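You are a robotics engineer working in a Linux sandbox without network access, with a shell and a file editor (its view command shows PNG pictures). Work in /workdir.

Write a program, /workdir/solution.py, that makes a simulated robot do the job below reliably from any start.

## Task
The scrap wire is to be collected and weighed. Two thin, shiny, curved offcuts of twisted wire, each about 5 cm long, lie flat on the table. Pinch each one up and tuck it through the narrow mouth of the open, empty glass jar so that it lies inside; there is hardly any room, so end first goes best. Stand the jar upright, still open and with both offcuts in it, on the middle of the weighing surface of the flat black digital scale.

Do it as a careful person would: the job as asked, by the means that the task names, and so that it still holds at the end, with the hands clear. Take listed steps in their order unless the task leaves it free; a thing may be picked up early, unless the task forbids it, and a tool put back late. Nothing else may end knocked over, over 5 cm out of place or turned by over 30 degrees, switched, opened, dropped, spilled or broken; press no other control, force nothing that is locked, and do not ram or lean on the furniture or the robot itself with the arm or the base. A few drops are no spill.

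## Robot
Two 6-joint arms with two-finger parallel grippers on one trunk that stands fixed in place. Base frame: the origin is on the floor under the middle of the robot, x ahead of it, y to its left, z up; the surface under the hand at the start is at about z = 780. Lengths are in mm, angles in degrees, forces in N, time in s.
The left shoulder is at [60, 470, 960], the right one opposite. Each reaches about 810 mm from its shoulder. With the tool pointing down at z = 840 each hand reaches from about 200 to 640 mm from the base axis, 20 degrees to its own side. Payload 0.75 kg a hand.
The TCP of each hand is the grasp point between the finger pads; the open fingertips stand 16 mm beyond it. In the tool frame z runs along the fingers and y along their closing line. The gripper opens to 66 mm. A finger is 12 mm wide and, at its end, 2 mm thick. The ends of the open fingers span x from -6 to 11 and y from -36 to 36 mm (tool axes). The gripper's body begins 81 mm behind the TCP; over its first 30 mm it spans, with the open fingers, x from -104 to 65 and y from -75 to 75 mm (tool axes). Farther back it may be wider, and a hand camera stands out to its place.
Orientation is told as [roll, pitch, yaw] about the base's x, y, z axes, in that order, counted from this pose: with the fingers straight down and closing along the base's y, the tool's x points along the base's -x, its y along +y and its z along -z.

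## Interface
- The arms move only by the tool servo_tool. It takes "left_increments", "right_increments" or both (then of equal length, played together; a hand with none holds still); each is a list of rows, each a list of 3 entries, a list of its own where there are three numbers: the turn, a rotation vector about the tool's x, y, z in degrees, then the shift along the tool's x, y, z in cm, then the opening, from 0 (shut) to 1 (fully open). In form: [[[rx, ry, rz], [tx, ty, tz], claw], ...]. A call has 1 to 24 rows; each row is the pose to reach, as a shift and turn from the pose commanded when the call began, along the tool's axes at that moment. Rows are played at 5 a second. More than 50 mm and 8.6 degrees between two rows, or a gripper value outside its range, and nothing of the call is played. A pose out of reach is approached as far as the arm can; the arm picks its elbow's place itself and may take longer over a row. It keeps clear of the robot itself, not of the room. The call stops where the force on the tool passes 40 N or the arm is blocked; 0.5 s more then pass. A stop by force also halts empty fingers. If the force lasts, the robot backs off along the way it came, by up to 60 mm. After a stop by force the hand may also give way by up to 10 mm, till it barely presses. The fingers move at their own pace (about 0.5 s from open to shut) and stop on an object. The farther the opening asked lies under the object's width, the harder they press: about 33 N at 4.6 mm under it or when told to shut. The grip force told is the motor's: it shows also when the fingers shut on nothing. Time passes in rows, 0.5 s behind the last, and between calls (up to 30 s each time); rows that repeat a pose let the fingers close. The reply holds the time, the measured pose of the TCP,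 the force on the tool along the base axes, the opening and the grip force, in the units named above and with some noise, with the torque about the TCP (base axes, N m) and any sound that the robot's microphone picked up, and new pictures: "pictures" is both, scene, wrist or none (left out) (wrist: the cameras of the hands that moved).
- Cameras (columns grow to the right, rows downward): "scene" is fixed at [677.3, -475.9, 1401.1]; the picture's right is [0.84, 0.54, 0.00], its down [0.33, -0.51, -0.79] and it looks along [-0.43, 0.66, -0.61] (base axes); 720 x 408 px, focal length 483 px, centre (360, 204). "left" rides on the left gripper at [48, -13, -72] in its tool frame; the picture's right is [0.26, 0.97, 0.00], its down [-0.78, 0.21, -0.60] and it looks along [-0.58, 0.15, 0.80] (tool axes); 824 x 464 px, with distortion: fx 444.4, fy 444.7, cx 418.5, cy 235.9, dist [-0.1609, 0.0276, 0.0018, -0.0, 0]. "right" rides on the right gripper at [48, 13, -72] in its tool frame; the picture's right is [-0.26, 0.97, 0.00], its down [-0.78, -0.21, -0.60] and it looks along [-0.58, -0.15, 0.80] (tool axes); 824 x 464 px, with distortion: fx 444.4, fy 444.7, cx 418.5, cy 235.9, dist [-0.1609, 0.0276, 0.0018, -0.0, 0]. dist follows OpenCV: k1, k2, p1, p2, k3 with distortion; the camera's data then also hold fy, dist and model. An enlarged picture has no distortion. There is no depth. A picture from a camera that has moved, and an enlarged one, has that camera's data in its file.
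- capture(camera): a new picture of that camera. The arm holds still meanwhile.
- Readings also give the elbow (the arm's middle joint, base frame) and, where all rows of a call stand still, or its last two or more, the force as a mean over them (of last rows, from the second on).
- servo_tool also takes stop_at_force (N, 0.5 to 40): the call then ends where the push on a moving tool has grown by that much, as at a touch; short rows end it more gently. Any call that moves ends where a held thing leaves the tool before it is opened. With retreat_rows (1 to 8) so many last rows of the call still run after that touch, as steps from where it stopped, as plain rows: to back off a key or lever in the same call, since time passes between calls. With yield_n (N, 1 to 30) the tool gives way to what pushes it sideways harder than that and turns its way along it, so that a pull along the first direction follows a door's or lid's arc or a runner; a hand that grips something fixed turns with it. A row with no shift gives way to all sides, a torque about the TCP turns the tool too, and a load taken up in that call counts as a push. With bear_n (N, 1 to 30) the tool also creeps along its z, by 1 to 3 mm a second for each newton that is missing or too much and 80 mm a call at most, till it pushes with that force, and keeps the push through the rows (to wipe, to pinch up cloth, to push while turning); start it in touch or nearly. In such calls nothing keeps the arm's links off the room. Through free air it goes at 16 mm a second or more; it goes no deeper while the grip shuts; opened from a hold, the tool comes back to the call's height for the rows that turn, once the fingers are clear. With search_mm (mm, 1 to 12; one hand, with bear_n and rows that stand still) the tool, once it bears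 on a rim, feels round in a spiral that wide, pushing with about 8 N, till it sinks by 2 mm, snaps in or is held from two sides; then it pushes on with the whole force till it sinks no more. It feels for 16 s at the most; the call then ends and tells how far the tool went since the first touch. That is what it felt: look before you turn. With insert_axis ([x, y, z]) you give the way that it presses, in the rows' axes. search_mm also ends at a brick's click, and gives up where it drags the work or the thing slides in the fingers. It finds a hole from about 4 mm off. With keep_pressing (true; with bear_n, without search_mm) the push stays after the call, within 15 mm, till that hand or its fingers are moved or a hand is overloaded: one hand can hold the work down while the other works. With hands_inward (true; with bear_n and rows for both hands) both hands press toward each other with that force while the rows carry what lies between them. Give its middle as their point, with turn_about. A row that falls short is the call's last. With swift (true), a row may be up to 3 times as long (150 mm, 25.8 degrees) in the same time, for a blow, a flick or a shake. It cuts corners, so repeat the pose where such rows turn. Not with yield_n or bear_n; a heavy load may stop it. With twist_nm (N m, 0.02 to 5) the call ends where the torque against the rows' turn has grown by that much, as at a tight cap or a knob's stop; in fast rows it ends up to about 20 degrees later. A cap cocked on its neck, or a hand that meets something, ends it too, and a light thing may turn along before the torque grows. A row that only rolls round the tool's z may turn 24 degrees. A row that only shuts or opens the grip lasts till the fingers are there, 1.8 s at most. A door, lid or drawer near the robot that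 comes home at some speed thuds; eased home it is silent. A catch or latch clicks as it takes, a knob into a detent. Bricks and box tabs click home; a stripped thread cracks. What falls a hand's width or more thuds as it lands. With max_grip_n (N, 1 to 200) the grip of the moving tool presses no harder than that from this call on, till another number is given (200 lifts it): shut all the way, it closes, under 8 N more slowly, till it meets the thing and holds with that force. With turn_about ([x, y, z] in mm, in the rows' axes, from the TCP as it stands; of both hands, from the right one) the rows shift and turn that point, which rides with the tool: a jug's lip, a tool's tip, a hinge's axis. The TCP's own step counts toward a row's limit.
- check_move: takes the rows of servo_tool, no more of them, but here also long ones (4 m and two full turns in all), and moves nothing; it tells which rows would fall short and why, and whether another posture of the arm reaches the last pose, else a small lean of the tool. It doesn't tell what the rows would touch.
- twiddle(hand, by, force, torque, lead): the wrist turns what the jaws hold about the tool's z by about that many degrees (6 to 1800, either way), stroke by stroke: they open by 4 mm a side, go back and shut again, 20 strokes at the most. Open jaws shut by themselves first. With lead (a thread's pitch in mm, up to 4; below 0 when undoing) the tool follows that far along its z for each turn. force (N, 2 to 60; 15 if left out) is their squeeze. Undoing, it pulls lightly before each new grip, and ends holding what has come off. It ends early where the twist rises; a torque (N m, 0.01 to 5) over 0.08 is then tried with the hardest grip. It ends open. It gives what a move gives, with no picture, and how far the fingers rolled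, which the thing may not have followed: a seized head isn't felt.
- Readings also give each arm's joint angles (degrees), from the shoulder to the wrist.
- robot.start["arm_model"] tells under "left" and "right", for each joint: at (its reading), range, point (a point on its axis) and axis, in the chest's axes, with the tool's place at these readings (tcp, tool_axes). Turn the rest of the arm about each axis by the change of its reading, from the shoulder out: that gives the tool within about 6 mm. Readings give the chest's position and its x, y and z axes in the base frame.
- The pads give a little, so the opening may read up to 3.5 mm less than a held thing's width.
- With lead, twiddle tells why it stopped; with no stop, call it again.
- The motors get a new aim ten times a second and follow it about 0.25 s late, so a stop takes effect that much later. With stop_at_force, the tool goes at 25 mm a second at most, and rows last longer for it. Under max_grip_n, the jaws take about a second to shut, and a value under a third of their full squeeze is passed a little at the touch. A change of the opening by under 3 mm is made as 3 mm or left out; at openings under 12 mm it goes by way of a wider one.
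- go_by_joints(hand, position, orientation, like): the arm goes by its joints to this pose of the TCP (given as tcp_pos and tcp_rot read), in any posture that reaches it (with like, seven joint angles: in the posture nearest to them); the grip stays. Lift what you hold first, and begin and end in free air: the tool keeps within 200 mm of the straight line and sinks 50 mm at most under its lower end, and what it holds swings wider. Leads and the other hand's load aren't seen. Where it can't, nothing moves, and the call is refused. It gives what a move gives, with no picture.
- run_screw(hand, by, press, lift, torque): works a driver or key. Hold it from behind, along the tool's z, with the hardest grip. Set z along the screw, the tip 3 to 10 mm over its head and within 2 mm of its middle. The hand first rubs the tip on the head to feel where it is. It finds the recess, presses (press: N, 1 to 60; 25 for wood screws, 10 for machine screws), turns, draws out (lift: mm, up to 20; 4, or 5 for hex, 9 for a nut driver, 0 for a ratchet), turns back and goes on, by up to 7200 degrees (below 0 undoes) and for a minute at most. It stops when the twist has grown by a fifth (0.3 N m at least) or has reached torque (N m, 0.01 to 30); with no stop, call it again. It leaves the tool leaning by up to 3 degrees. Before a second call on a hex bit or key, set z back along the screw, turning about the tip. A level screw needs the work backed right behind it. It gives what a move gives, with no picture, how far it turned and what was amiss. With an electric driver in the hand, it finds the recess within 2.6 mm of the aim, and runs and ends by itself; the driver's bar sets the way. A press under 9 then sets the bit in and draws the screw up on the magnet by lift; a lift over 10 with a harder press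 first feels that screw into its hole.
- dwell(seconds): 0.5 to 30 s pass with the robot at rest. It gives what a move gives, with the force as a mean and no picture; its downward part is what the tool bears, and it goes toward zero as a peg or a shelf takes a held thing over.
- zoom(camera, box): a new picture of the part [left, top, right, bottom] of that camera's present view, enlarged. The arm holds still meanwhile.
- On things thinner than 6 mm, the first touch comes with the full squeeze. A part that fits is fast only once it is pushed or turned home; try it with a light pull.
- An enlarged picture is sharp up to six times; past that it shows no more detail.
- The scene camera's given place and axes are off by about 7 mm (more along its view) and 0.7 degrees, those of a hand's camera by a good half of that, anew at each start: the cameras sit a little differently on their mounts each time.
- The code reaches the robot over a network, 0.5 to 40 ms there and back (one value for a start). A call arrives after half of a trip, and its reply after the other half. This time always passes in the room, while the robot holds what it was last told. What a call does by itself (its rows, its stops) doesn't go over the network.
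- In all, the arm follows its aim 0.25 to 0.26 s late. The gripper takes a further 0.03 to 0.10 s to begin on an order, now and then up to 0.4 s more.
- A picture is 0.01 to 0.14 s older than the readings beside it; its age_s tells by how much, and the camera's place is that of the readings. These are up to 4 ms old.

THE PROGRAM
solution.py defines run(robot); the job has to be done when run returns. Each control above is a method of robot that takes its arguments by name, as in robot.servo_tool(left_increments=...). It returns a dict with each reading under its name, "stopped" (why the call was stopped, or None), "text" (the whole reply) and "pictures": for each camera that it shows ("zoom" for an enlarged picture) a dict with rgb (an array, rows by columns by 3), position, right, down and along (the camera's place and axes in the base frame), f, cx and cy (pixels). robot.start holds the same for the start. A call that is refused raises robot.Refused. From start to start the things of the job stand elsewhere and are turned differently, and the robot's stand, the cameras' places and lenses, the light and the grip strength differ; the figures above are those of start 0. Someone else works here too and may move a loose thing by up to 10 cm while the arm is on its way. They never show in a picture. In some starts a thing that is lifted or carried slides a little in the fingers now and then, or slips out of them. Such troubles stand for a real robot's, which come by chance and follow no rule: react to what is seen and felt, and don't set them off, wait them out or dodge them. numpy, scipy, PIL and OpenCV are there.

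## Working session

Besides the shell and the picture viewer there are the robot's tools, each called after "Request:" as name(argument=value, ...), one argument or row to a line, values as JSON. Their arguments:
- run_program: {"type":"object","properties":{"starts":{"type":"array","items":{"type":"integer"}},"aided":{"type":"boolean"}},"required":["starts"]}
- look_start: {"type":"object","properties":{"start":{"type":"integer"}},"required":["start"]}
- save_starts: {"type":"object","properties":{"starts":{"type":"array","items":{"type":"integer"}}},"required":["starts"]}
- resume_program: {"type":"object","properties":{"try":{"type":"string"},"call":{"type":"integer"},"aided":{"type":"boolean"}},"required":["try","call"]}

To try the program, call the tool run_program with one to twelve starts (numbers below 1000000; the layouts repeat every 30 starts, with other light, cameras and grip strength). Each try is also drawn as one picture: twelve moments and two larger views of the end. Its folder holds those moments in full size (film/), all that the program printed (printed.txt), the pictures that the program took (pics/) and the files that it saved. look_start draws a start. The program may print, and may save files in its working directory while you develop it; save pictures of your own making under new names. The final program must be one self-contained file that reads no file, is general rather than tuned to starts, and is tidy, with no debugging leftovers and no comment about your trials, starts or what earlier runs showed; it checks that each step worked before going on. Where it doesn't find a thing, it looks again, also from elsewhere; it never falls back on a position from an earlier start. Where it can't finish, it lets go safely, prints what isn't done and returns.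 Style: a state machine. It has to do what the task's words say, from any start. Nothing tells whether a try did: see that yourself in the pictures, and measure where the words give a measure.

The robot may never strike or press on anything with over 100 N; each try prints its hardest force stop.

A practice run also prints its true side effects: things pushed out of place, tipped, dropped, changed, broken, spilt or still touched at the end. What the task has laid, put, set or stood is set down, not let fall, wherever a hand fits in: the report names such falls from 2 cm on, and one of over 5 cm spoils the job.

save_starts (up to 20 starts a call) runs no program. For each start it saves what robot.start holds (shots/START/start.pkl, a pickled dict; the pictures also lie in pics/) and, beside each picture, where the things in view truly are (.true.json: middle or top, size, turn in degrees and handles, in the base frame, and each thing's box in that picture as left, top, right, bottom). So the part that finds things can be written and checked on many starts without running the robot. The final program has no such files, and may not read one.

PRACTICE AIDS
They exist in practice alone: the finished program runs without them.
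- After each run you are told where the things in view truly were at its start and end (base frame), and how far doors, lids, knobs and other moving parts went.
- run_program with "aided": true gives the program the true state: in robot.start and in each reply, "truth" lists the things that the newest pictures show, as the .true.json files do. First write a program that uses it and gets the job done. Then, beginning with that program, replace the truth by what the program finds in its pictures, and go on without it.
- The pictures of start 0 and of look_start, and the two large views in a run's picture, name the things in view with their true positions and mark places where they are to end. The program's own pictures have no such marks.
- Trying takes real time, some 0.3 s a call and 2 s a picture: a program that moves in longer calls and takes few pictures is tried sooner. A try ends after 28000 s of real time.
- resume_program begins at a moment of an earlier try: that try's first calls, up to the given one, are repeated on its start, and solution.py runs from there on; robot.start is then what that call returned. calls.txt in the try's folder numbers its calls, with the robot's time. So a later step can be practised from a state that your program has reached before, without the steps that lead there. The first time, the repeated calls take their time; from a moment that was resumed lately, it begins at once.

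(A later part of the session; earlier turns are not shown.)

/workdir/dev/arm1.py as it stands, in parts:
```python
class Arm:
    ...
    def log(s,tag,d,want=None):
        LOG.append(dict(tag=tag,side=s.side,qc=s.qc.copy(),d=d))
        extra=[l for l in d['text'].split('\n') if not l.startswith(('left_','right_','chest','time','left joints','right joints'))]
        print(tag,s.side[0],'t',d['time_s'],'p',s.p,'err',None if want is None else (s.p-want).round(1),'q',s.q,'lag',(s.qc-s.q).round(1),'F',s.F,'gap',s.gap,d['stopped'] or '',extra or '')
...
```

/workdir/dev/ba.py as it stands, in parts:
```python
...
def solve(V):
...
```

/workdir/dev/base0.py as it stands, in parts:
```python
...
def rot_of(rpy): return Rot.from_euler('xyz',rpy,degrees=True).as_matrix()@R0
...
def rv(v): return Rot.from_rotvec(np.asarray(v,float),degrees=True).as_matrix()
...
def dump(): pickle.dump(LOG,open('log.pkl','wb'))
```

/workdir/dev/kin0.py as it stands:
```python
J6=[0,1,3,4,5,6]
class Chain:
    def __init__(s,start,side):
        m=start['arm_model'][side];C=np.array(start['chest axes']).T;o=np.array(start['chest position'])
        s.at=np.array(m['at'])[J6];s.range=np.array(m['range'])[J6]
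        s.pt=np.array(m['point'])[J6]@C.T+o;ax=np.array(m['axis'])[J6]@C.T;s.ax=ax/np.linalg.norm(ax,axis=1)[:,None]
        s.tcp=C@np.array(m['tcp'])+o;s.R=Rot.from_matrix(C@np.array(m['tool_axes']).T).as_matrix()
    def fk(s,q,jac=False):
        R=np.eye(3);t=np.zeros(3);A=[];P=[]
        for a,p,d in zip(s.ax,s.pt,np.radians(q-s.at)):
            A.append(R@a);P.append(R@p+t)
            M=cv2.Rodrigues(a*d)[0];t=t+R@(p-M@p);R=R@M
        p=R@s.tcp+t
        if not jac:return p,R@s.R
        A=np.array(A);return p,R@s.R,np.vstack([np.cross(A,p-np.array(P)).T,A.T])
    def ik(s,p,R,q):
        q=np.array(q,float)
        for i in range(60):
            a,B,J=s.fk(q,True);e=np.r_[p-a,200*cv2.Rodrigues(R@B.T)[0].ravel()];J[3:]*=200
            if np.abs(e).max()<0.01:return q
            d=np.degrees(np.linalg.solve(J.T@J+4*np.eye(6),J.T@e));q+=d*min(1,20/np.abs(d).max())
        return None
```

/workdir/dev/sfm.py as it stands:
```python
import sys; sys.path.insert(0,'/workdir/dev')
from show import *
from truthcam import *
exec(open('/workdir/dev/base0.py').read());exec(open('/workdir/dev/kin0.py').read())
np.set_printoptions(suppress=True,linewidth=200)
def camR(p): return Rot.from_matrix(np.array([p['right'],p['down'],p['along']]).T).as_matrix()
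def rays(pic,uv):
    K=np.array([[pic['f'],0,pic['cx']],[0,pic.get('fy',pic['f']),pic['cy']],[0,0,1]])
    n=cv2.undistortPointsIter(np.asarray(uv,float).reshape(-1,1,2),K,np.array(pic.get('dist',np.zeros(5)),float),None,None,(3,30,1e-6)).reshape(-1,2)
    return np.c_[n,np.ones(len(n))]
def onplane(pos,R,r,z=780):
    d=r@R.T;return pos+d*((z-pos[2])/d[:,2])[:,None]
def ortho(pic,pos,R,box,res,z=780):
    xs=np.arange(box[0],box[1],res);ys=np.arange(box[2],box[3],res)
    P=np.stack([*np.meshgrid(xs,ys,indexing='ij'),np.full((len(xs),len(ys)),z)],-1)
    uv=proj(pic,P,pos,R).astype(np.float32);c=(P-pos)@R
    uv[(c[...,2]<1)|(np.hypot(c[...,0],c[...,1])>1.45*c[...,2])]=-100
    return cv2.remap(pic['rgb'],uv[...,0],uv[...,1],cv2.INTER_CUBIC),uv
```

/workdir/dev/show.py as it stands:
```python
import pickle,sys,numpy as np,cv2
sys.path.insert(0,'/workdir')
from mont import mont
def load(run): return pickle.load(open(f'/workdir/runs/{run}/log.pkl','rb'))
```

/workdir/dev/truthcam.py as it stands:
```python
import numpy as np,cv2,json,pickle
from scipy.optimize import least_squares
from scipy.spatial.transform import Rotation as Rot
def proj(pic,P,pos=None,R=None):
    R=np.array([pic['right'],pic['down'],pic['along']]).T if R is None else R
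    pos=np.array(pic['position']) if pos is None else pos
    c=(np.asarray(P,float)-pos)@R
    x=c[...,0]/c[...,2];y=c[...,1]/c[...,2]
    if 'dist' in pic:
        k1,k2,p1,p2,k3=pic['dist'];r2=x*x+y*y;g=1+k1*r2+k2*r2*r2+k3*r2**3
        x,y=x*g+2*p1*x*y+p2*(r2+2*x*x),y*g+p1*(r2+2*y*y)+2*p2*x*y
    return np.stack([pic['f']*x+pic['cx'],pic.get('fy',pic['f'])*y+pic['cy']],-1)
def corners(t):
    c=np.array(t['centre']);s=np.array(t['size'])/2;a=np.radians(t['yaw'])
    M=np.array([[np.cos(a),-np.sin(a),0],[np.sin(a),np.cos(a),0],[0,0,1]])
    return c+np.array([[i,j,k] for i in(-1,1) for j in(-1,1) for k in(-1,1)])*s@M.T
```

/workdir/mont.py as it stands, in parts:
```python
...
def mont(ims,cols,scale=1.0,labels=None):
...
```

```bash
cd /workdir/dev; cat > fit2.py <<'E'
from sfm import *
import itertools,os,time
from scipy.spatial import cKDTree
def feats(p):
    box=(200,640,-330,400);res=1.0
    o,uv=ortho(p,np.array(p['position']),camR(p),box,res)
    f=o.astype(np.float32)
    b=cv2.GaussianBlur(f,(0,0),1.2)
    red=(b[...,0]>1.25*b[...,1])&(b[...,0]>1.35*b[...,2])&(b[...,0]>30)
    red=cv2.erode(red.astype(np.uint8),np.ones((5,5)))
    g=np.log(f.sum(2)+20);m=red.astype(np.float32)
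    lo=cv2.GaussianBlur(g*m,(0,0),8)/(cv2.GaussianBlur(m,(0,0),8)+1e-4)
    h=np.clip(128+(cv2.GaussianBlur(g,(0,0),0.6)-lo)*m*700,0,255).astype(np.uint8)
    k,d=cv2.SIFT_create(1200,contrastThreshold=0.015,edgeThreshold=20,enable_precise_upscale=True).detectAndCompute(h,cv2.erode(red,np.ones((5,5))))
    pt=np.array([x.pt for x in k])
    P=np.c_[box[0]+pt[:,1]*res,box[2]+pt[:,0]*res,np.full(len(pt),780)]
    r=(P-p['position'])@camR(p);r/=r[:,2:]
    return P[:,:2].astype(np.float32),r,d/np.linalg.norm(d,axis=1,keepdims=True)
def match(a,b):
    S=a[2]@b[2].T
    S[(np.abs(a[0][:,None,0]-b[0][None,:,0])>110)|(np.abs(a[0][:,None,1]-b[0][None,:,1])>110)]=0
    j=S.argmax(1);i=np.arange(len(j));s1=S[i,j].copy();S[i,j]=0;s2=S.max(1)
    ok=(1-s1)<0.64*(1-s2)
    i,j=i[ok],j[ok]
    if len(i)<15:return
    H,inl=cv2.findHomography(a[0][i],b[0][j],cv2.RANSAC,1.2)
    if H is None or inl.sum()<15:return
    inl=np.random.permutation(np.nonzero(inl.ravel())[0])[:40]
    return a[1][i[inl]],b[1][j[inl]]
def getpairs(run):
    fn=f'/workdir/runs/{run}/pairs.pkl'
    L=load(run);E=[e for e in L if e['tag']=='view']
    if not os.path.exists(fn):
        t=time.time();F=[feats(e['d']['pictures'][e['side']]) for e in E];t1=time.time()
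        pairs=[(i,j,*m) for i,j in itertools.combinations(range(len(E)),2) if (m:=match(F[i],F[j])) is not None]
        print('t',t1-t,time.time()-t1,len(pairs));pickle.dump(pairs,open(fn,'wb'))
    return L,E,pickle.load(open(fn,'rb'))
def fk_many(ch,Q,stretch=None):
    n=len(Q);R=np.tile(np.eye(3),(n,1,1));t=np.zeros((n,3));A=[];P=[]
    for j in range(6):
        A.append(R@ch.ax[j]);P.append(R@ch.pt[j]+t)
        M=Rot.from_rotvec(np.radians(Q[:,j]-ch.at[j])[:,None]*ch.ax[j]).as_matrix()
        t=t+np.einsum('nij,nj->ni',R,ch.pt[j]-M@ch.pt[j]);R=R@M
    return R@ch.tcp+t,R@ch.R,np.stack(A,1),np.stack(P,1)
NAMES=dict(q=6,cp=3,cr=3,sag=4,base=3,tilt=2,link=3,gear=6,f=1)
SL={};k=0
for n,c in NAMES.items():SL[n]=slice(k,k+c);k+=c
NP=k
def fit(L,E,pairs,sig,x0=None,verbose=True):
    chs={s:Chain(L[0]['d'],s) for s in('left','right')}
    side=np.array([e['side']=='right' for e in E]).astype(int)
    Q=np.array([np.array(e['d'][e['side']+'_joint angles'])[J6] for e in E])
    TP=np.array([e['d'][e['side']+'_tcp_pos'] for e in E]);TR=np.array([rot_of(e['d'][e['side']+'_tcp_rot']) for e in E])
    CP=np.array([e['d']['pictures'][e['side']]['position'] for e in E]);CR=np.array([camR(e['d']['pictures'][e['side']]) for e in E])
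    I=np.concatenate([[i]*len(a) for i,j,a,b in pairs]);Jx=np.concatenate([[j]*len(a) for i,j,a,b in pairs]);A=np.vstack([p[2] for p in pairs]);B=np.vstack([p[3] for p in pairs])
    def poses(X):
        Pp=np.zeros((len(E),3));Rr=np.zeros((len(E),3,3));Tp=Pp.copy();Tr=Rr.copy()
        for k,s in enumerate(('left','right')):
            x=X[k*NP:(k+1)*NP];m=side==k;ch=chs[s]
            if not m.any():continue
            p0,R0_,Ax,Pt=fk_many(ch,Q[m]);com=p0-R0_[:,:,2]*110
            tau=np.cross(Ax,com[:,None]-Pt)[:,:,2]/500
            p1,R1,A1,P1=fk_many(ch,Q[m]+x[SL['q']]+np.r_[0,x[SL['sag']],0]*tau+x[SL['gear']]*(Q[m]-[45,30,70,0,60,0])/100)
            l=x[SL['link']];p1=p1+l[0]*(P1[:,2]-P1[:,1])/300+l[1]*(P1[:,4]-P1[:,2])/300+l[2]*R1[:,:,2]
            G=rv(np.r_[x[SL['tilt']],0]);p1=(p1-ch.pt[1])@G.T+ch.pt[1]+x[SL['base']];R1=G@R1
            dR=R1@R0_.transpose(0,2,1)
            Tp[m]=TP[m]+p1-p0;Tr[m]=dR@TR[m]
            Pp[m]=Tp[m]+np.einsum('nij,nj->ni',dR,CP[m]-TP[m])+R1@x[SL['cp']]
            Rr[m]=dR@CR[m]@rv(x[SL['cr']])@np.diag([1,1,1+x[SL['f']][0]/100])
        return Pp,Rr,Tp,Tr
    def hit(P,R,I,A):
        d=np.einsum('nij,nj->ni',R[I],A);t=(780-P[I,2])/d[:,2];return P[I,:2]+d[:,:2]*t[:,None],t
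    sg=np.zeros(NP)
    for n,v in sig.items():sg[SL[n]]=v
    sg=np.r_[sg,sg];free=np.nonzero(sg)[0]
    def res(x):
        P,R,_,_=poses(x);a,ta=hit(P,R,I,A);b,tb=hit(P,R,Jx,B)
        return ((a-b)*(600/(ta+tb))[:,None]).ravel()/0.5
    x=np.zeros(2*NP)
    for it in range(9):
        r=res(x);Jm=np.stack([(res(x+1e-4*np.eye(2*NP)[k])-r)/1e-4 for k in free],1)
        w=1/(1+(r/(40 if it<2 else 10 if it<4 else 2))**2)*min(1,1500/len(r))
        x[free]-=np.linalg.solve((Jm.T*w)@Jm+np.diag(sg[free]**-2.),(Jm.T*w)@r+x[free]/sg[free]**2)
    if verbose:
        print('med',(np.median(np.abs(res(x)))*0.5).round(3))
        for k in range(2):print('   ',' '.join(f"{n}{x[k*NP:(k+1)*NP][SL[n]].round(1)}" for n in sig))
    return x,poses(x)
if __name__=='__main__':
    for run in sys.argv[1:]:
        L,E,pairs=getpairs(run);pairs=[(i,j,a[:10],b[:10]) for i,j,a,b in pairs]
        b=dict(q=[2,2,2,5,3,4],cp=4,cr=.4)
        for add in[{},dict(base=8),dict(base=8,tilt=1),dict(base=8,sag=2),dict(base=8,link=3),dict(base=8,gear=2),dict(base=8,f=1),dict(base=8,tilt=1,sag=2,link=3,gear=2,f=1)]:
            fit(L,E,pairs,{**b,**add})
E
time python3 fit2.py 005_start5 005_start2 2>&1 | grep -v -i warn
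```

```text
t 3.7745964527130127 5.1975812911987305 463
med 0.427
    q[-2.4 -0.3  0.2  5.5 -1.2 -4.1] cp[ 0.3 -1.4 -3.1] cr[-0.3 -0.2  0.2]
    q[-1.3  0.1 -0.5  4.1 -2.  -0.8] cp[-1.7  2.9 -7. ] cr[ 0.  -0.3 -0.3]
med 0.316
    q[-2.3 -0.1 -0.1  5.7 -1.2 -4.3] cp[-0.  -1.2 -2.7] cr[-0.2 -0.1 -0.1] base[-1.7  4.4  0.1]
    q[-0.8  0.3 -0.6  4.4 -2.3 -0.7] cp[-2.   2.7 -5.7] cr[ 0.1 -0.3 -0.2] base[ 1.7 -4.4  2.6]
med 0.309
    q[-2.3  0.2 -0.1  5.6 -1.3 -4.3] cp[-0.2 -1.2 -2.7] cr[-0.2 -0.1 -0.1] base[-1.5  4.3  0.4] tilt[-0.3 -0.1]
    q[-0.9  0.6 -0.7  4.3 -2.3 -0.7] cp[-2.1  2.6 -6. ] cr[ 0.2 -0.2 -0.2] base[ 1.5 -4.3  3. ] tilt[0.3 0.1]
med 0.312
    q[-2.3 -0.2 -0.   5.7 -1.2 -4.3] cp[-0.1 -1.2 -2.7] cr[-0.2 -0.1 -0.1] base[-1.5  4.2 -0.1] sag[-0.   0.1  0.3 -0. ]
    q[-0.9 -0.1 -0.2  4.3 -2.3 -0.7] cp[-2.1  2.7 -5.2] cr[ 0.1 -0.3 -0.2] base[ 1.5 -4.2  2.2] sag[-0.3  0.5 -0.2 -0.9]
med 0.315
    q[-2.3 -0.1 -0.1  5.7 -1.2 -4.3] cp[ 0.  -1.2 -1.6] cr[-0.2 -0.1 -0.1] base[-1.9  5.1  0.6] link[ 0.3  0.6 -0.9]
    q[-0.8  0.3 -0.6  4.4 -2.3 -0.7] cp[-1.9  2.7 -3.6] cr[ 0.1 -0.3 -0.2] base[ 1.9 -5.1  2.2] link[ 1.  -0.1 -2. ]
med 0.313
    q[-2.2  0.  -0.3  5.6 -1.3 -4.3] cp[-0.2 -1.2 -3.1] cr[-0.2 -0.1 -0.1] base[-1.9  3.8 -0.2] gear[-0.3 -0.1  0.   0.2  0.1 -0. ]
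    q[-0.9 -0.2 -0.1  4.3 -2.3 -0.7] cp[-2.1  2.6 -5.2] cr[ 0.1 -0.3 -0.2] base[ 1.9 -3.8  0.6] gear[ 0.2  0.2 -0.3 -0.1 -0.2 -0. ]
med 0.318
    q[-2.3 -0.1 -0.1  5.7 -1.2 -4.3] cp[ 0.1 -1.2 -2.8] cr[-0.2 -0.1 -0.1] base[-1.6  4.4  0.2] f[0.1]
    q[-0.9  0.3 -0.6  4.4 -2.3 -0.7] cp[-2.4  2.6 -5.1] cr[ 0.1 -0.3 -0.2] base[ 1.6 -4.4  2.6] f[-0.3]
med 0.3
    q[-2.3  1.4 -1.2  5.5 -1.5 -4.3] cp[ 0.1 -1.3 -1.4] cr[-0.2 -0.1 -0.1] base[-1.7  4.5  3.2] tilt[-0.4 -0.2] sag[ 0.7 -1.3 -0.4 -2. ] link[-0.5  0.  -0.8] gear[-0.1  0.7  0.4 -0.   0.6 -0. ] f[0.2]
    q[-1.  -0.5 -0.   4.2 -2.4 -0.7] cp[-2.2  2.5 -3.3] cr[ 0.2 -0.2 -0.2] base[ 1.7 -4.5  2.5] tilt[-0.1  0.5] sag[-0.1  0.3  0.  -1.2] link[ 0.2  1.3 -1.9] gear[-0.1 -0.  -0.3  0.1 -0.   0. ] f[-0.]
t 3.9791741371154785 4.497501850128174 526
med 0.388
    q[-0.1  0.4 -0.1 -1.7  1.7  2.6] cp[-8.2 -0.4  7.5] cr[0.1 0.  0.1]
    q[ 1.1  0.7 -0.9 -1.1 -1.   2.3] cp[-1.4 -1.  -3.1] cr[0.1 0.5 0.4]
med 0.333
    q[ 0.4  0.2  0.2 -1.8  1.5  2.7] cp[-8.  -0.5  7.6] cr[0.1 0.  0.2] base[ 5.1 -1.5  0.9]
    q[ 0.3  0.6 -0.5 -1.2 -1.3  2.2] cp[-1.2 -0.9 -2.9] cr[0.1 0.5 0.4] base[-5.1  1.5  1.7]
med 0.317
    q[ 0.4  0.4  0.2 -1.7  1.4  2.7] cp[-8.1 -0.6  7.6] cr[0.1 0.  0.1] base[ 4.5 -1.1 -0.1] tilt[-0.1 -0.3]
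    q[ 0.5  0.8 -0.5 -1.1 -1.3  2.4] cp[-1.3 -0.9 -2.7] cr[0.1 0.5 0.3] base[-4.5  1.1  0.6] tilt[ 0.  -0.5]
med 0.331
    q[ 0.5  0.1  0.5 -1.8  1.5  2.7] cp[-8.  -0.5  7.1] cr[ 0.1 -0.   0.2] base[ 5.4 -1.8 -0.2] sag[-0.1  0.7  0.5 -0.5]
    q[ 0.3  0.3 -0.5 -1.2 -1.3  2.2] cp[-1.2 -0.9 -3.6] cr[0.1 0.5 0.4] base[-5.4  1.8  0.5] sag[-0.1 -0.1  0.5  0.7]
med 0.334
    q[ 0.4  0.3  0.2 -1.8  1.5  2.7] cp[-8.  -0.5  5. ] cr[0.1 0.  0.2] base[ 4.9 -0.9  1.7] link[0.1 0.9 2.8]
    q[ 0.3  0.6 -0.5 -1.2 -1.3  2.2] cp[-1.1 -0.9 -1.8] cr[0.1 0.5 0.4] base[-4.9  0.9  1.6] link[ 0.4 -0.  -1. ]
med 0.332
    q[ 0.4  0.4 -0.  -1.8  1.5  2.7] cp[-8.  -0.5  7.5] cr[ 0.1 -0.   0.2] base[ 4.9 -1.5  1.5] gear[-0.  -0.   0.1  0.1  0.1  0. ]
    q[ 0.3  0.4 -0.4 -1.2 -1.3  2.2] cp[-1.1 -0.9 -3.7] cr[0.1 0.5 0.4] base[-4.9  1.5  0.2] gear[-0.   0.3  0.1  0.2  0.2  0. ]
med 0.331
    q[ 0.5  0.2  0.2 -1.8  1.5  2.7] cp[-7.7 -0.6  7.2] cr[ 0.1 -0.   0.2] base[ 5.4 -1.5  0.8] f[0.2]
    q[ 0.3  0.6 -0.5 -1.2 -1.3  2.2] cp[-1.  -0.8 -3.2] cr[0.1 0.5 0.4] base[-5.4  1.5  1.6] f[0.1]
med 0.311
    q[ 0.5  0.3  0.7 -1.7  1.4  2.7] cp[-7.8 -0.7  4.6] cr[0.1 0.  0.1] base[ 5.  -1.  -0.6] tilt[-0.2 -0.5] sag[-0.3  0.8 -0.2 -0.2] link[0.1 0.6 2.6] gear[-0.2 -0.5 -0.4 -0.1 -0.2  0. ] f[0.3]
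    q[ 0.4  1.7 -1.1 -1.  -1.5  2.4] cp[-1.  -0.8 -1.6] cr[0.1 0.5 0.4] base[-5.   1.   0.5] tilt[ 0.3 -0.8] sag[ 0.8 -1.7 -0.1  0.6] link[ 0.1  1.2 -0.9] gear[-0.2  0.6 -0.3 -0.4 -0.  -0. ] f[0.3]
real	0m24.288s
user	0m41.608s
sys	0m1.617s
```

```bash
cd /workdir/dev; python3 - <<'E' 2>&1 | grep -v -i warn
from fit2 import *
for s in (0,14):
  d=pickle.load(open(f'../shots/{s}/start.pkl','rb'))
  for side in('left','right'):
    ch=Chain(d,side);p,R,A,P=fk_many(ch,np.zeros((1,6)))
    print(side,p.round(1),R[0].round(3).tolist(),'\n ',A[0].round(3).tolist(),'\n ',P[0].round(1).tolist(),d['chest position'])
ims=[]
for run in ['005_start5','005_start2']:
    L,E,pairs=getpairs(run);pairs=[(i,j,a[:10],b[:10]) for i,j,a,b in pairs]
    x,(P,R,Tp,Tr)=fit(L,E,pairs,dict(q=[2,2,2,5,3,4],cp=4,cr=.4,base=8,tilt=.5),verbose=False)
    for i in (1,19):
        pic=E[i]['d']['pictures'][E[i]['side']];im=pic['rgb'][:,:,::-1].copy();im=cv2.resize(im,None,fx=5,fy=5,interpolation=cv2.INTER_CUBIC)
        for sg in(-1,1):
            for xx,col in((-6,(255,0,0)),(0,(0,255,0)),(6,(0,255,255))):
                u=proj(pic,Tp[i]+Tr[i]@[xx,33*sg,16],P[i],R[i]);cv2.circle(im,tuple((u*5+2).astype(int)),4,col,-1)
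            u=(proj(pic,Tp[i]+Tr[i]@[0,33*sg,16],P[i],R[i])*5).astype(int)
            ims.append(im[u[1]-170:u[1]+170,u[0]-200:u[0]+200].copy())
cv2.imwrite('../v.png',mont(ims,4))
E
```

```text
left [[ 119.7  470.  1759.7]] [[1.0, 0.001, -0.001], [-0.001, 1.0, 0.0], [0.001, -0.0, 1.0]] 
  [[0.0, 0.0, -1.0], [0.0, 1.0, 0.0], [0.0, 1.0, 0.0], [-0.0, -0.0, -1.0], [0.0, 1.0, -0.0], [-0.0, -0.0, -1.0]] 
  [[60.1, 470.1, 912.0], [60.1, 470.1, 960.0], [119.7, 470.1, 1260.0], [119.7, 470.1, 1460.0], [119.7, 470.1, 1560.0], [119.8, 470.1, 1664.7]] [-0.0, 0.1, 960.0]
right [[ 119.3 -469.9 1759.8]] [[1.0, -0.0, -0.001], [0.0, 1.0, 0.0], [0.001, -0.0, 1.0]] 
  [[0.0, 0.0, 1.0], [0.0, 1.0, 0.0], [0.0, 1.0, -0.0], [0.0, 0.0, 1.0], [0.0, 1.0, 0.0], [-0.0, 0.0, 1.0]] 
  [[59.9, -469.9, 911.9], [59.9, -469.9, 960.0], [119.5, -469.9, 1260.0], [119.5, -469.9, 1460.0], [119.4, -469.9, 1559.9], [119.3, -469.9, 1664.8]] [-0.0, 0.1, 960.0]
left [[ 119.4  470.1 1759.5]] [[1.0, 0.001, -0.001], [-0.001, 1.0, 0.0], [0.001, -0.0, 1.0]] 
  [[0.0, 0.0, -1.0], [0.0, 1.0, 0.0], [0.0, 1.0, 0.0], [0.0, 0.0, -1.0], [0.0, 1.0, 0.0], [0.0, -0.0, -1.0]] 
  [[60.0, 470.1, 911.8], [60.0, 470.1, 959.8], [119.5, 470.1, 1259.8], [119.5, 470.1, 1459.8], [119.5, 470.1, 1559.8], [119.5, 470.1, 1664.5]] [-0.0, 0.1, 959.8]
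right [[ 119.4 -469.9 1759.5]] [[1.0, -0.001, -0.001], [0.001, 1.0, 0.0], [0.001, -0.0, 1.0]] 
  [[0.0, 0.0, 1.0], [0.0, 1.0, 0.0], [0.0, 1.0, -0.0], [0.0, 0.0, 1.0], [-0.0, 1.0, -0.0], [-0.0, 0.0, 1.0]] 
  [[60.0, -469.9, 911.7], [60.0, -469.9, 959.8], [119.5, -469.9, 1259.8], [119.5, -469.9, 1459.8], [119.5, -469.9, 1559.8], [119.5, -469.9, 1664.6]] [-0.0, 0.1, 959.8]
```

View /workdir/v.png

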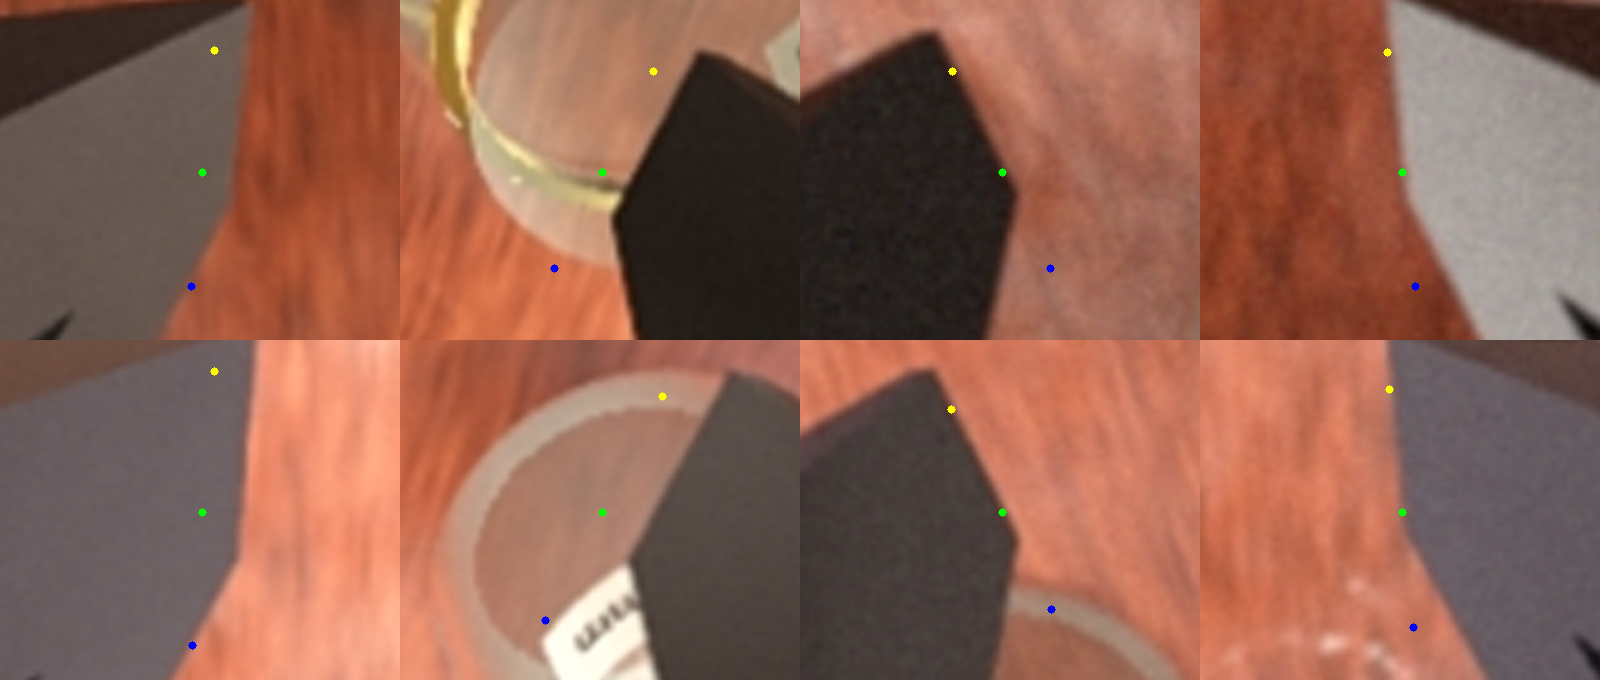

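```bash
mkdir -p /workdir/src; cd /workdir; cat > src/a_head.py <<'E'
"""Tuck two wire offcuts into the glass jar and stand the jar on the scale.

The arms first learn their own joint and camera errors from the grain of the
table.  A state machine then does the job, looking afresh before every grasp
and release, and checking each step before it goes on.  Lengths are in mm and
angles in degrees; places are in the base frame.
"""
import itertools
from dataclasses import dataclass

import cv2
import numpy as np
from scipy.spatial.transform import Rotation

TABLE = 780.0
UP = np.array([0.0, 0.0, 1.0])
TOOL_DOWN = np.diag([-1.0, 1.0, -1.0])
FULL_GAP = 66.0
TIP = np.array([3.5, 0.0, 16.0])        # middle of the fingertips, tool frame

E
cat > src/b_geo.py <<'E'

# ---------------------------------------------------------------- geometry

def turn(axis, angle):
    """Rotation matrices about the x (0), y (1) or z (2) axis."""
    angle = np.radians(np.asarray(angle, float))
    i, j = (axis + 1) % 3, (axis + 2) % 3
    m = np.zeros(angle.shape + (3, 3))
    m[..., axis, axis] = 1
    m[..., i, i] = m[..., j, j] = np.cos(angle)
    m[..., j, i] = np.sin(angle)
    m[..., i, j] = -np.sin(angle)
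    return m


def rotation(vector):
    return Rotation.from_rotvec(vector, degrees=True).as_matrix()


def rotation_vector(matrix):
    return Rotation.from_matrix(matrix).as_rotvec(degrees=True)


def inverse(matrix):
    return np.swapaxes(matrix, -1, -2)


def apply(matrix, vector):
    return np.einsum("...ij,...j->...i", matrix, vector)


def tool_axes(heading, lean, roll=0.0):
    """Fingers that lean from straight down towards a heading, then rolled."""
    return turn(2, heading) @ turn(1, -np.asarray(lean)) @ TOOL_DOWN @ turn(2, roll)


def wrap(angle):
    return (np.asarray(angle) + 180.0) % 360.0 - 180.0


def bearing(vector):
    return np.degrees(np.arctan2(vector[..., 1], vector[..., 0]))


def unit(heading):
    return turn(2, heading)[..., 0]


def length(vector):
    return np.linalg.norm(vector, axis=-1)


def at_height(point, z):
    return np.array([point[0], point[1], z], float)

E
cat > src/c_arm.py <<'E'

# -------------------------------------------------------------------- arms

class Blocked(Exception):
    """A move was stopped, or its goal can't be reached."""


class Arm:
    """One arm, steered in joint space with its friction and errors made up for."""

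    JOINTS = [0, 1, 3, 4, 5, 6]
    PARK = np.array([0.0, -10.0, 95.0, 0.0, 90.0, 0.0])
    # Expected size of the errors: joint zeros, camera shift and turn, base shift and tilt.
    ERROR_SPREAD = np.r_[2, 2, 2, 5, 3, 4, [4] * 3, [0.4] * 3, [6] * 3, [0.4] * 2]

    def __init__(self, robot, side):
        self.robot, self.side = robot, side
        self._read_model(robot.start)
        self.error = np.zeros(len(self.ERROR_SPREAD))
        # How far the command has to lead each joint, going up and going down.
        self.lead = {1: np.array([0.2, 0.0, 0.2, 0.25, 0.25, 0.25]),
                     -1: np.array([-0.2, -2.3, -0.9, -0.25, -0.25, -0.25])}
        self.opening = FULL_GAP
        self._read(robot.start)
        self.command = self.q.copy()

    def _read_model(self, start):
        model = start["arm_model"][self.side]
        points = np.array(model["point"])[self.JOINTS]
        axes = np.array(model["axis"])[self.JOINTS]
        self.limits = np.array(model["range"])[self.JOINTS]
        self.shoulder = points[1] + start["chest position"]
        spin = np.sign(axes[0, 2])
        self.signs = np.array([spin, 1, 1, spin, 1, spin])
        at = np.array(model["at"])[self.JOINTS] * self.signs
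        self.upper = (turn(2, at[0]) @ turn(1, at[1])).T @ (points[2] - points[1]) * [1, 0, 1]
        self.forearm = length(points[4] - points[2])
        self.hand = length(model["tcp"] - points[4])

    def _read(self, reply):
        """Take the readings; the pose tells the joints finer than they are read."""
        told = np.array(reply[self.side + "_joint angles"])[self.JOINTS]
        roll, pitch, yaw = reply[self.side + "_tcp_rot"]
        axes = turn(2, yaw) @ turn(1, pitch) @ turn(0, roll) @ TOOL_DOWN
        finer = self.read_joints(np.array(reply[self.side + "_tcp_pos"]), axes)
        self.q = finer if np.abs(finer - told).max() < 0.5 else told
        self.gap = reply[self.side + "_finger_gap"]

    # Kinematics.  "Read" poses are the motors' idea; the others are corrected.

    def read_pose(self, q):
        a = np.moveaxis(np.asarray(q) * self.signs, -1, 0)
        upper = turn(2, a[0]) @ turn(1, a[1])
        fore = upper @ turn(1, a[2])
        axes = fore @ turn(2, a[3]) @ turn(1, a[4]) @ turn(2, a[5])
        return (self.shoulder + upper @ self.upper + self.forearm * fore[..., 2]
                + self.hand * axes[..., 2]), axes

    def read_joints(self, place, axes):
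        """Joints for a read pose, elbow up and wrist bent down; NaN out of reach."""
        wrist = place - self.hand * axes[..., 2] - self.shoulder
        span, upper = length(wrist), length(self.upper)
        crook = np.degrees(np.arctan2(self.upper[0], self.upper[2]))
        with np.errstate(invalid="ignore"):
            rise = np.degrees(np.arccos((span**2 + upper**2 - self.forearm**2) / (2 * span * upper)))
            bend = np.degrees(np.arccos((span**2 - upper**2 - self.forearm**2) / (2 * self.forearm * upper)))
        yaw = bearing(wrist)
        lift = np.degrees(np.arccos(wrist[..., 2] / span)) - rise - crook
        rest = inverse(turn(2, yaw) @ turn(1, lift + bend + crook)) @ axes
        return np.stack([yaw, lift, bend + crook, bearing(rest[..., :, 2]),
                         np.degrees(np.arccos(np.clip(rest[..., 2, 2], -1, 1))),
                         bearing(rest[..., 2, :] * [-1, 1, 1])], -1) * self.signs

    def pose(self, q=None, error=None):
        """True place and axes of the TCP."""
        error = self.error if error is None else error
        place, axes = self.read_pose((self.q if q is None else q) + error[:6])
        tilt = rotation(np.r_[error[15:17], 0])
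        return (place - self.shoulder) @ tilt.T + self.shoulder + error[12:15], tilt @ axes

    def joints(self, place, axes):
        """Joint readings at which the TCP truly has this pose."""
        tilt = rotation(np.r_[self.error[15:17], 0])
        place = (place - self.shoulder - self.error[12:15]) @ tilt + self.shoulder
        return self.read_joints(place, tilt.T @ axes) - self.error[:6]

    def room(self, q):
        """Degrees left to the nearest limit, stretched elbow or straight wrist."""
        low = np.maximum(self.limits[:, 0] + 3, [-120, -60, 20, -100, 12, -180])
        high = np.minimum(self.limits[:, 1] - 3, [120, 90, 150, 100, 180, 180])
        return np.nan_to_num(np.minimum(q - low, high - q).min(-1), nan=-99.0)

    def heading_to(self, point):
        return bearing(point - self.shoulder)

    def tip(self):
        place, axes = self.pose()
        return place + axes @ TIP

    # Motion.

    def sync(self):
        """Tell the pose outright, so that the command is known again."""
        place, axes = self.read_pose(self.q)
        angles = Rotation.from_matrix(axes @ TOOL_DOWN).as_euler("xyz", degrees=True)
        self.command = self.q.copy()
        self._read(self.robot.go_by_joints(hand=self.side, position=place.tolist(),
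                                           orientation=angles.tolist(),
                                           like=np.insert(self.q, 2, 0.0).tolist()))

    def _play(self, commands, **options):
        for first in range(0, len(commands), 24):
            part = np.array(commands[first:first + 24])
            origin, frame = self.read_pose(self.command)
            places, axes = self.read_pose(part)
            rows = [[spin.tolist(), shift.tolist(), self.opening / FULL_GAP] for spin, shift
                    in zip(rotation_vector(frame.T @ axes), (places - origin) @ frame / 10)]
            reply = self.robot.servo_tool(**{self.side + "_increments": rows}, **options)
            self._read(reply)
            self.command = part[-1]
            if reply["stopped"] or "out of reach" in reply["text"]:
                self.command = self.q + (self.lead[1] + self.lead[-1]) / 2
                raise Blocked(reply["stopped"] or "out of reach")

    def _fill(self, start, end, step):
        """Commands from start to end, at most step mm and 8 degrees apart."""
        places, axes = self.read_pose(np.linspace(start, end, 41))
        spins = length(rotation_vector(inverse(axes[:-1]) @ axes[1:]))
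        rows = 40 * max(length(np.diff(places, axis=0)).max() / step, spins.max() / 8)
        return list(np.linspace(start, end, int(rows) + 2)[1:])

    def follow(self, path, step=35.0, learn=True):
        """Go through joint postures, each joint's command leading it by its friction."""
        commands, command, before = [], self.command, self.q
        for q in path:
            way = np.where(np.abs(q - before) > 0.1, np.sign(q - before), 0)
            aim = np.where(way == 0, command, q + np.where(way > 0, self.lead[1], self.lead[-1]))
            commands += self._fill(command, aim, step)
            command, before = aim, np.where(way == 0, before, q)
        self._play(commands + commands[-1:])
        if learn:
            for sense, lead in self.lead.items():
                lead += np.where(way == sense, np.clip(0.6 * (path[-1] - self.q), -0.3, 0.3), 0)

    def go(self, q, step=35.0, within=None):
        """Go by the joints to a posture; with within, trim it to so many mm."""
        if self.room(q) < -2:
            raise Blocked("out of reach")
        self.follow([q], step)
        if within:
            self.trim(q, within)

    def trim(self, q, within):
        for _ in range(4):
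            if length(self.pose()[0] - self.pose(q)[0]) > within:
                self.follow([q])

    def slide(self, place, axes=None, step=15.0, within=None, learn=True):
        """Go in a straight line to a true pose of the TCP."""
        here, now = self.pose()
        spin = rotation_vector(now.T @ (now if axes is None else axes))
        share = np.linspace(0, 1, int(length(place - here) / step) + 2)[1:, None]
        path = self.joints(here + share * (place - here), now @ rotation(share * spin))
        if self.room(path).min() < -6:
            raise Blocked("out of reach")
        self.follow(list(path), 45.0, learn)
        if within:
            self.trim(path[-1], within)

    def grip(self, opening, force=200, rows=2):
        self.opening = opening
        self._play([self.command] * rows, max_grip_n=force)

    def look(self):
        return View(self, self.robot.capture(camera=self.side)["pictures"][self.side])

E
cat > src/d_view.py <<'E'

# ---------------------------------------------------------------- pictures

class View:
    """A hand camera's picture, with the arm's posture when it was taken."""

    def __init__(self, arm, picture):
        self.arm, self.q, self.gap = arm, arm.q.copy(), arm.gap
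        self.picture = picture
        self.rgb = picture["rgb"]
        place, axes = arm.read_pose(self.q)
        told = np.array([picture["right"], picture["down"], picture["along"]]).T
        self.mount_place = axes.T @ (picture["position"] - place)
        self.mount_axes = axes.T @ Rotation.from_matrix(told).as_matrix()

    def camera(self):
        """True place and axes of the camera."""
        place, axes = self.arm.pose(self.q)
        return (place + axes @ (self.mount_place + self.arm.error[6:9]),
                axes @ self.mount_axes @ rotation(self.arm.error[9:12]))

    def pixels(self, points):
        """Where points show in the picture; far outside it if they are not in view."""
        place, axes = self.camera()
        local = ((points - place) @ axes).astype(np.float32)
        depth = np.maximum(local[..., 2], 1e-3)
        x, y = np.clip(local[..., 0] / depth, -2, 2), np.clip(local[..., 1] / depth, -2, 2)
        k1, k2, p1, p2, k3 = np.float32(self.picture.get("dist", np.zeros(5)))
        r2 = x * x + y * y
        swell = 1 + r2 * (k1 + r2 * (k2 + r2 * k3))
        u = x * swell + 2 * p1 * x * y + p2 * (r2 + 2 * x * x)
        v = y * swell + 2 * p2 * x * y + p1 * (r2 + 2 * y * y)
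        f = self.picture["f"]
        pixels = np.stack([f * u + self.picture["cx"],
                           self.picture.get("fy", f) * v + self.picture["cy"]], -1)
        pixels[r2 > 2.2] = -1000
        return pixels.astype(np.float32)

    def from_above(self, grid, z):
        """The picture laid onto a level grid at height z, and where that is seen."""
        pixels = self.pixels(grid.points(z))
        image = cv2.remap(self.rgb, pixels, None, cv2.INTER_LINEAR).astype(np.float32)
        return image, cv2.remap(self.unhidden(), pixels, None, cv2.INTER_NEAREST) > 0

    def unhidden(self):
        mask = np.ones(self.rgb.shape[:2], np.uint8)
        return mask


class Grid:
    """A level raster: rows run along x, columns along y."""

    def __init__(self, low, high, cell):
        self.low, self.cell = np.array(low[:2], float), cell
        self.shape = tuple(np.ceil((np.array(high[:2]) - self.low) / cell).astype(int))

    @classmethod
    def around(cls, point, reach, cell):
        return cls(point[:2] - reach, point[:2] + reach, cell)

    def place(self, index):
        return self.low + self.cell * np.asarray(index, float)

    def points(self, z):
        flat = self.place(np.moveaxis(np.indices(self.shape), 0, -1))
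        return np.dstack([flat, np.full(self.shape, z)])


def blur(image, sigma):
    return cv2.GaussianBlur(np.asarray(image, np.float32), (0, 0), sigma)


def shrink(mask, cells):
    return cv2.erode(mask.astype(np.uint8), np.ones((2 * cells + 1,) * 2, np.uint8)) > 0


def is_wood(image):
    red, green, blue = np.moveaxis(blur(image, 1.2), -1, 0)
    return (red > 1.2 * green) & (red > 1.3 * blue) & (red > 25)


# ------------------------------------------------------------- calibration

def grain(view):
    """Marks in the table's grain: their rough places, rays and descriptors."""
    grid = Grid((200, -350), (640, 420), 1.0)
    image, seen = view.from_above(grid, TABLE)
    wood = shrink(is_wood(image) & seen, 2)
    shade = np.log(image.sum(2) + 20)
    detail = (blur(shade, 0.6) - blur(shade * wood, 8) / (blur(wood, 8) + 1e-4)) * wood
    sift = cv2.SIFT_create(1200, contrastThreshold=0.015, edgeThreshold=20)
    marks, codes = sift.detectAndCompute(np.clip(128 + 700 * detail, 0, 255).astype(np.uint8),
                                         shrink(wood, 2).astype(np.uint8))
    if len(marks) < 20:
        return None
    places = grid.place([mark.pt[::-1] for mark in marks]) - 0.25 * grid.cell
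    eye, axes = view.camera()
    rays = (np.c_[places, np.full(len(places), TABLE)] - eye) @ axes
    return places.astype(np.float32), rays / rays[:, 2:], codes / length(codes)[:, None]


def shared_rays(one, other):
    """Rays of the marks that two views have in common."""
    likeness = one[2] @ other[2].T
    for axis in (0, 1):
        likeness[np.abs(one[0][:, None, axis] - other[0][None, :, axis]) > 130] = 0
    second, best = np.partition(likeness, -2, axis=1)[:, -2:].T
    i = np.flatnonzero(1 - best < 0.64 * (1 - second))
    j = likeness.argmax(1)[i]
    if len(i) >= 15:
        fits = cv2.findHomography(one[0][i], other[0][j], cv2.RANSAC, 1.2)[1]
        if fits is not None and fits.sum() >= 15:
            keep = np.flatnonzero(fits)
            keep = keep[::len(keep) // 40 + 1]
            return one[1][i[keep]], other[1][j[keep]]
    return None


def calibrate(arms, views):
    """Fit the arms' errors so that all views agree on the table's grain.

    Returns the remaining disagreement, about in pixels, and the views that took part.
    """
    marks = [grain(view) for view in views]
    pairs = [(i, j, *rays) for i, j in itertools.combinations(range(len(views)), 2)
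             if marks[i] and marks[j] and (rays := shared_rays(marks[i], marks[j]))]
    if not pairs:
        return np.inf, []
    owners = np.concatenate([np.tile([i, j], (len(a), 1)) for i, j, a, _ in pairs]).T
    rays = np.stack([np.vstack([pair[k] for pair in pairs]) for k in (2, 3)])

    def misfit(errors):
        for arm, error in zip(arms, errors.reshape(len(arms), -1)):
            arm.error = error
        eyes, axes = (np.array(part)[owners] for part in zip(*(view.camera() for view in views)))
        ways = apply(axes, rays)
        depth = (TABLE - eyes[..., 2]) / ways[..., 2]
        hits = eyes[..., :2] + ways[..., :2] * depth[..., None]
        return ((hits[0] - hits[1]) * (600 / depth.sum(0))[:, None]).ravel()

    spread = np.tile(Arm.ERROR_SPREAD, len(arms))
    errors = np.concatenate([arm.error for arm in arms])
    for outlier in (30, 20, 10, 5, 2, 1, 1, 1):
        miss = misfit(errors)
        slope = np.stack([(misfit(errors + nudge) - miss) / 1e-4
                          for nudge in 1e-4 * np.eye(len(errors))], 1)
        weighted = slope.T * (min(4, 6000 / len(miss)) / (1 + (miss / outlier)**2))
        errors = errors - np.linalg.solve(weighted @ slope + np.diag(spread**-2.0),
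                                          weighted @ miss + errors / spread**2)
    return np.median(np.abs(misfit(errors))), [views[i] for i in np.unique(owners)]

E
cat > dev/logging_.py <<'E'

import pickle, time
_LOG=[];_OUT=open('log.txt','w')
def dbg(*a):
    print(*[np.round(x,1) if isinstance(x,(np.ndarray,float)) else x for x in a],file=_OUT,flush=True)
np.set_printoptions(suppress=True,linewidth=250)
_look=Arm.look
def _look2(self):
    v=_look(self);_LOG.append(dict(side=self.side,q=v.q,gap=v.gap,picture=v.picture,error=self.error.copy(),tag=_TAG[0]));dbg('  look',len(_LOG)-1,self.side,_TAG[0]);return v
Arm.look=_look2
_TAG=['']
_pl=Arm._play
def _pl2(self,commands,**o):
    try:_pl(self,commands,**o)
    except Blocked as e:
        dbg('  BLOCKED',e);raise
    finally:dbg('   ',self.side[0],len(commands),'tip',self.tip(),'q',self.q,'lead',self.command-self.q,'gap',self.gap)
Arm._play=_pl2
def dump(robot,**extra):
    st={k:v for k,v in robot.start.items() if k!='pictures'}
    pickle.dump(dict(start=st,views=_LOG,**extra),open('log.pkl','wb'))
E
cat > dev/e4.py <<'E'
SURVEY=[(300,200,1040,35,0,0),(380,130,1010,0,0,0),(400,80,970,80,25,0),(330,30,1000,0,10,50),(400,100,1000,0,20,165),(480,-30,960,0,38,165),(420,60,970,-70,25,-120)]
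def survey(arm):
    s=1 if arm.side=='left' else -1;V=[]
    for x,y,z,dh,lean,roll in SURVEY:
        p=np.array([x,y*s,z],float)
        q=arm.joints(p,tool_axes(arm.heading_to(p)+dh*s,lean,roll*s))
        dbg('q',q,arm.room(q));arm.go(q);V.append(arm.look())
    arm.go(arm.PARK)
    return V
def run(robot):
    t=time.time()
    A=[Arm(robot,'left'),Arm(robot,'right')]
    for a in A:a.sync();a.go(a.PARK)
    _TAG[0]='survey'
    V=survey(A[0])+survey(A[1])
    t1=time.time()
    r,used=calibrate(A,V)
    print('cal',round(r,2),len(used),round(t1-t),round(time.time()-t1))
    for a in A:dbg(a.error)
    if FINGERS:
        _TAG[0]='fingers'
        L,R=A
        R.go(R.joints(np.array([380,-150,960.]),tool_axes(75,35,0)))
        for roll,gap in((0,66),(0,0),(-90,0),(-90,66),(90,66)):
            L.go(L.joints(np.array([400,60,930.]),tool_axes(-15,0,roll)));L.grip(gap)
            R.look();_LOG[-1]['other']=L.pose();L.look()
    dump(robot,errors=[a.error for a in A])
FINGERS=True
E
cat src/a_head.py src/b_geo.py src/c_arm.py src/d_view.py dev/logging_.py dev/e4.py > solution.py
python3 - <<'E'
import pickle,types,os
os.chdir('/tmp');exec(open('/workdir/solution.py').read())
st=pickle.load(open('/workdir/shots/0/start.pkl','rb'));rb=types.SimpleNamespace(start=st)
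for side in('left','right'):
    a=Arm(rb,side);print(a.q,st[side+'_joint angles'],a.upper,a.forearm,a.hand,a.read_pose(a.q)[0]);s=1 if side=='left' else -1
    prev=a.PARK
    for x,y,z,dh,lean,roll in SURVEY:
        p=np.array([x,y*s,z],float);q=a.joints(p,tool_axes(a.heading_to(p)+dh*s,lean,roll*s));print(q.round(),a.room(q).round(),a.pose(np.linspace(prev,q,20))[0][:,2].min().round());prev=q
print(a.joints(np.array([380,-150,960.]),tool_axes(75,35,0)))
a=Arm(rb,'left');print(a.joints(np.array([400,60,930.]),tool_axes(-15,0,-90)))
E
```

```text
[ 49.68900315   5.6438696   71.3469632    0.12491041 103.63783413  49.61604371] [49.7, 5.6, 0.0, 71.3, 0.1, 103.7, 49.6] [ 59.61518758   0.         299.99561561] 299.95861381197244 199.71374514539554 [ 304.8  180.9 1120.5]
[48.  0. 93. -0. 86. 35.] 37.0 1040.0
[47. 22. 69. -0. 89. -0.] 34.0 1010.0
[ 58.  32.  63. -25.  85.  92.] 35.0 970.0
[ 58.  25.  67.  -0.  78. -50.] 42.0 970.0
[  47.   16.   83.   -0.   61. -165.] 7.0 1000.0
[  50.   38.   59.   -0.   44. -165.] 7.0 960.0
[40. 36. 58. 25. 82. 39.] 31.0 952.0
[61.45218399 23.6406686  57.34597444  0.02492005 99.59593138 61.45490421] [61.5, 23.7, 0.0, 57.2, 0.0, 99.7, 61.4] [ 59.556198     0.         299.95850879] 299.9864830288191 199.81113582580923 [ 284.1  -57.8 1058.1]
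[48.  0. 93.  0. 86. 35.] 37.0 1040.0
[47. 22. 69.  0. 89. -0.] 34.0 1010.0
[ 58.  32.  63. -25.  85.  92.] 35.0 970.0
[ 58.  25.  67.  -0.  78. -50.] 42.0 970.0
[  47.   15.   83.    0.   61. -165.] 7.0 1000.0
[  50.   38.   60.   -0.   44. -165.] 7.0 960.0
[40. 36. 58. 25. 82. 39.] 31.0 952.0
[ 35.77404681   5.34279583 110.21786078  33.53557062  41.03788426 -60.33201883]
[ 50.3390245   38.67056926  56.54327789  -0.          84.78615286 125.3390245 ]
```

Request:
run_program(
  starts=[3],
)

```text
start 3: the program ran to its end; ended at 92 s after 57 calls; force stops 0; side effects: none; picture: runs/006_start3/film.png
truly, at the start (base frame, mm): twisted copper offcut middle [545.0, 67.0, 781.0], turned -111.0 degrees; empty bead jar middle [399.0, 50.0, 826.0], turned -137.0 degrees; twisted brass offcut middle [483.0, 15.0, 781.0], turned -73.0 degrees; bead scale pan top [488.0, 250.0, 798.0], turned -90.0 degrees; bead scale tare button middle [384.0, 195.0, 799.0], slid to -0.0 (shut 0.0, open 2.0); lid of the empty bead jar middle [370.0, -100.0, 787.0], turned -90.0 degrees; bead scale middle [470.0, 250.0, 789.0], turned -90.0 degrees; coiler crank middle [655.0, 312.0, 899.0], turned to 0.0 degrees (shut 0.0, open 360.0)
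truly, at the end (base frame, mm): twisted copper offcut middle [545.0, 67.0, 781.0], turned -111.0 degrees; empty bead jar middle [399.0, 50.0, 826.0], turned -137.0 degrees; twisted brass offcut middle [483.0, 15.0, 781.0], turned -73.0 degrees; bead scale pan top [488.0, 250.0, 798.0], turned -90.0 degrees; lid of the empty bead jar middle [370.0, -100.0, 787.0], turned -90.0 degrees; bead scale tare button middle [384.0, 195.0, 799.0], slid to -0.0 (shut 0.0, open 2.0); bead scale middle [470.0, 250.0, 789.0], turned -90.0 degrees; tree pendant in its resin mould middle [655.0, -45.0, 786.0], turned -90.0 degrees; coiler crank middle [655.0, 312.0, 899.0], turned to 0.0 degrees (shut 0.0, open 360.0); pliers middle [721.0, 32.0, 788.0], turned 0.0 degrees; lacy copper tree middle [701.0, -289.0, 846.0], turned -90.0 degrees; bead dish middle [750.0, 200.0, 806.0], turned -90.0 degrees; trailing bead plant middle [653.0, -397.0, 837.0], turned -90.0 degrees; half-twisted copper tree middle [760.0, -55.0, 845.0], turned -90.0 degrees
truly, parts that move: bead scale tare button slides from 0 (shut) to 2 (open) mm: -0 at the start, -0 to -0 on the way, -0 at the end; coiler crank turns from 0 (shut) to 360 (open) degrees: 0 at the start, 0 to 0 on the way, 0 at the end; coiler reel turns from 0 (shut) to 360 (open) degrees: 0 at the start, 0 to 0 on the way, 0 at the end
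cal 0.27 14 53 4
```

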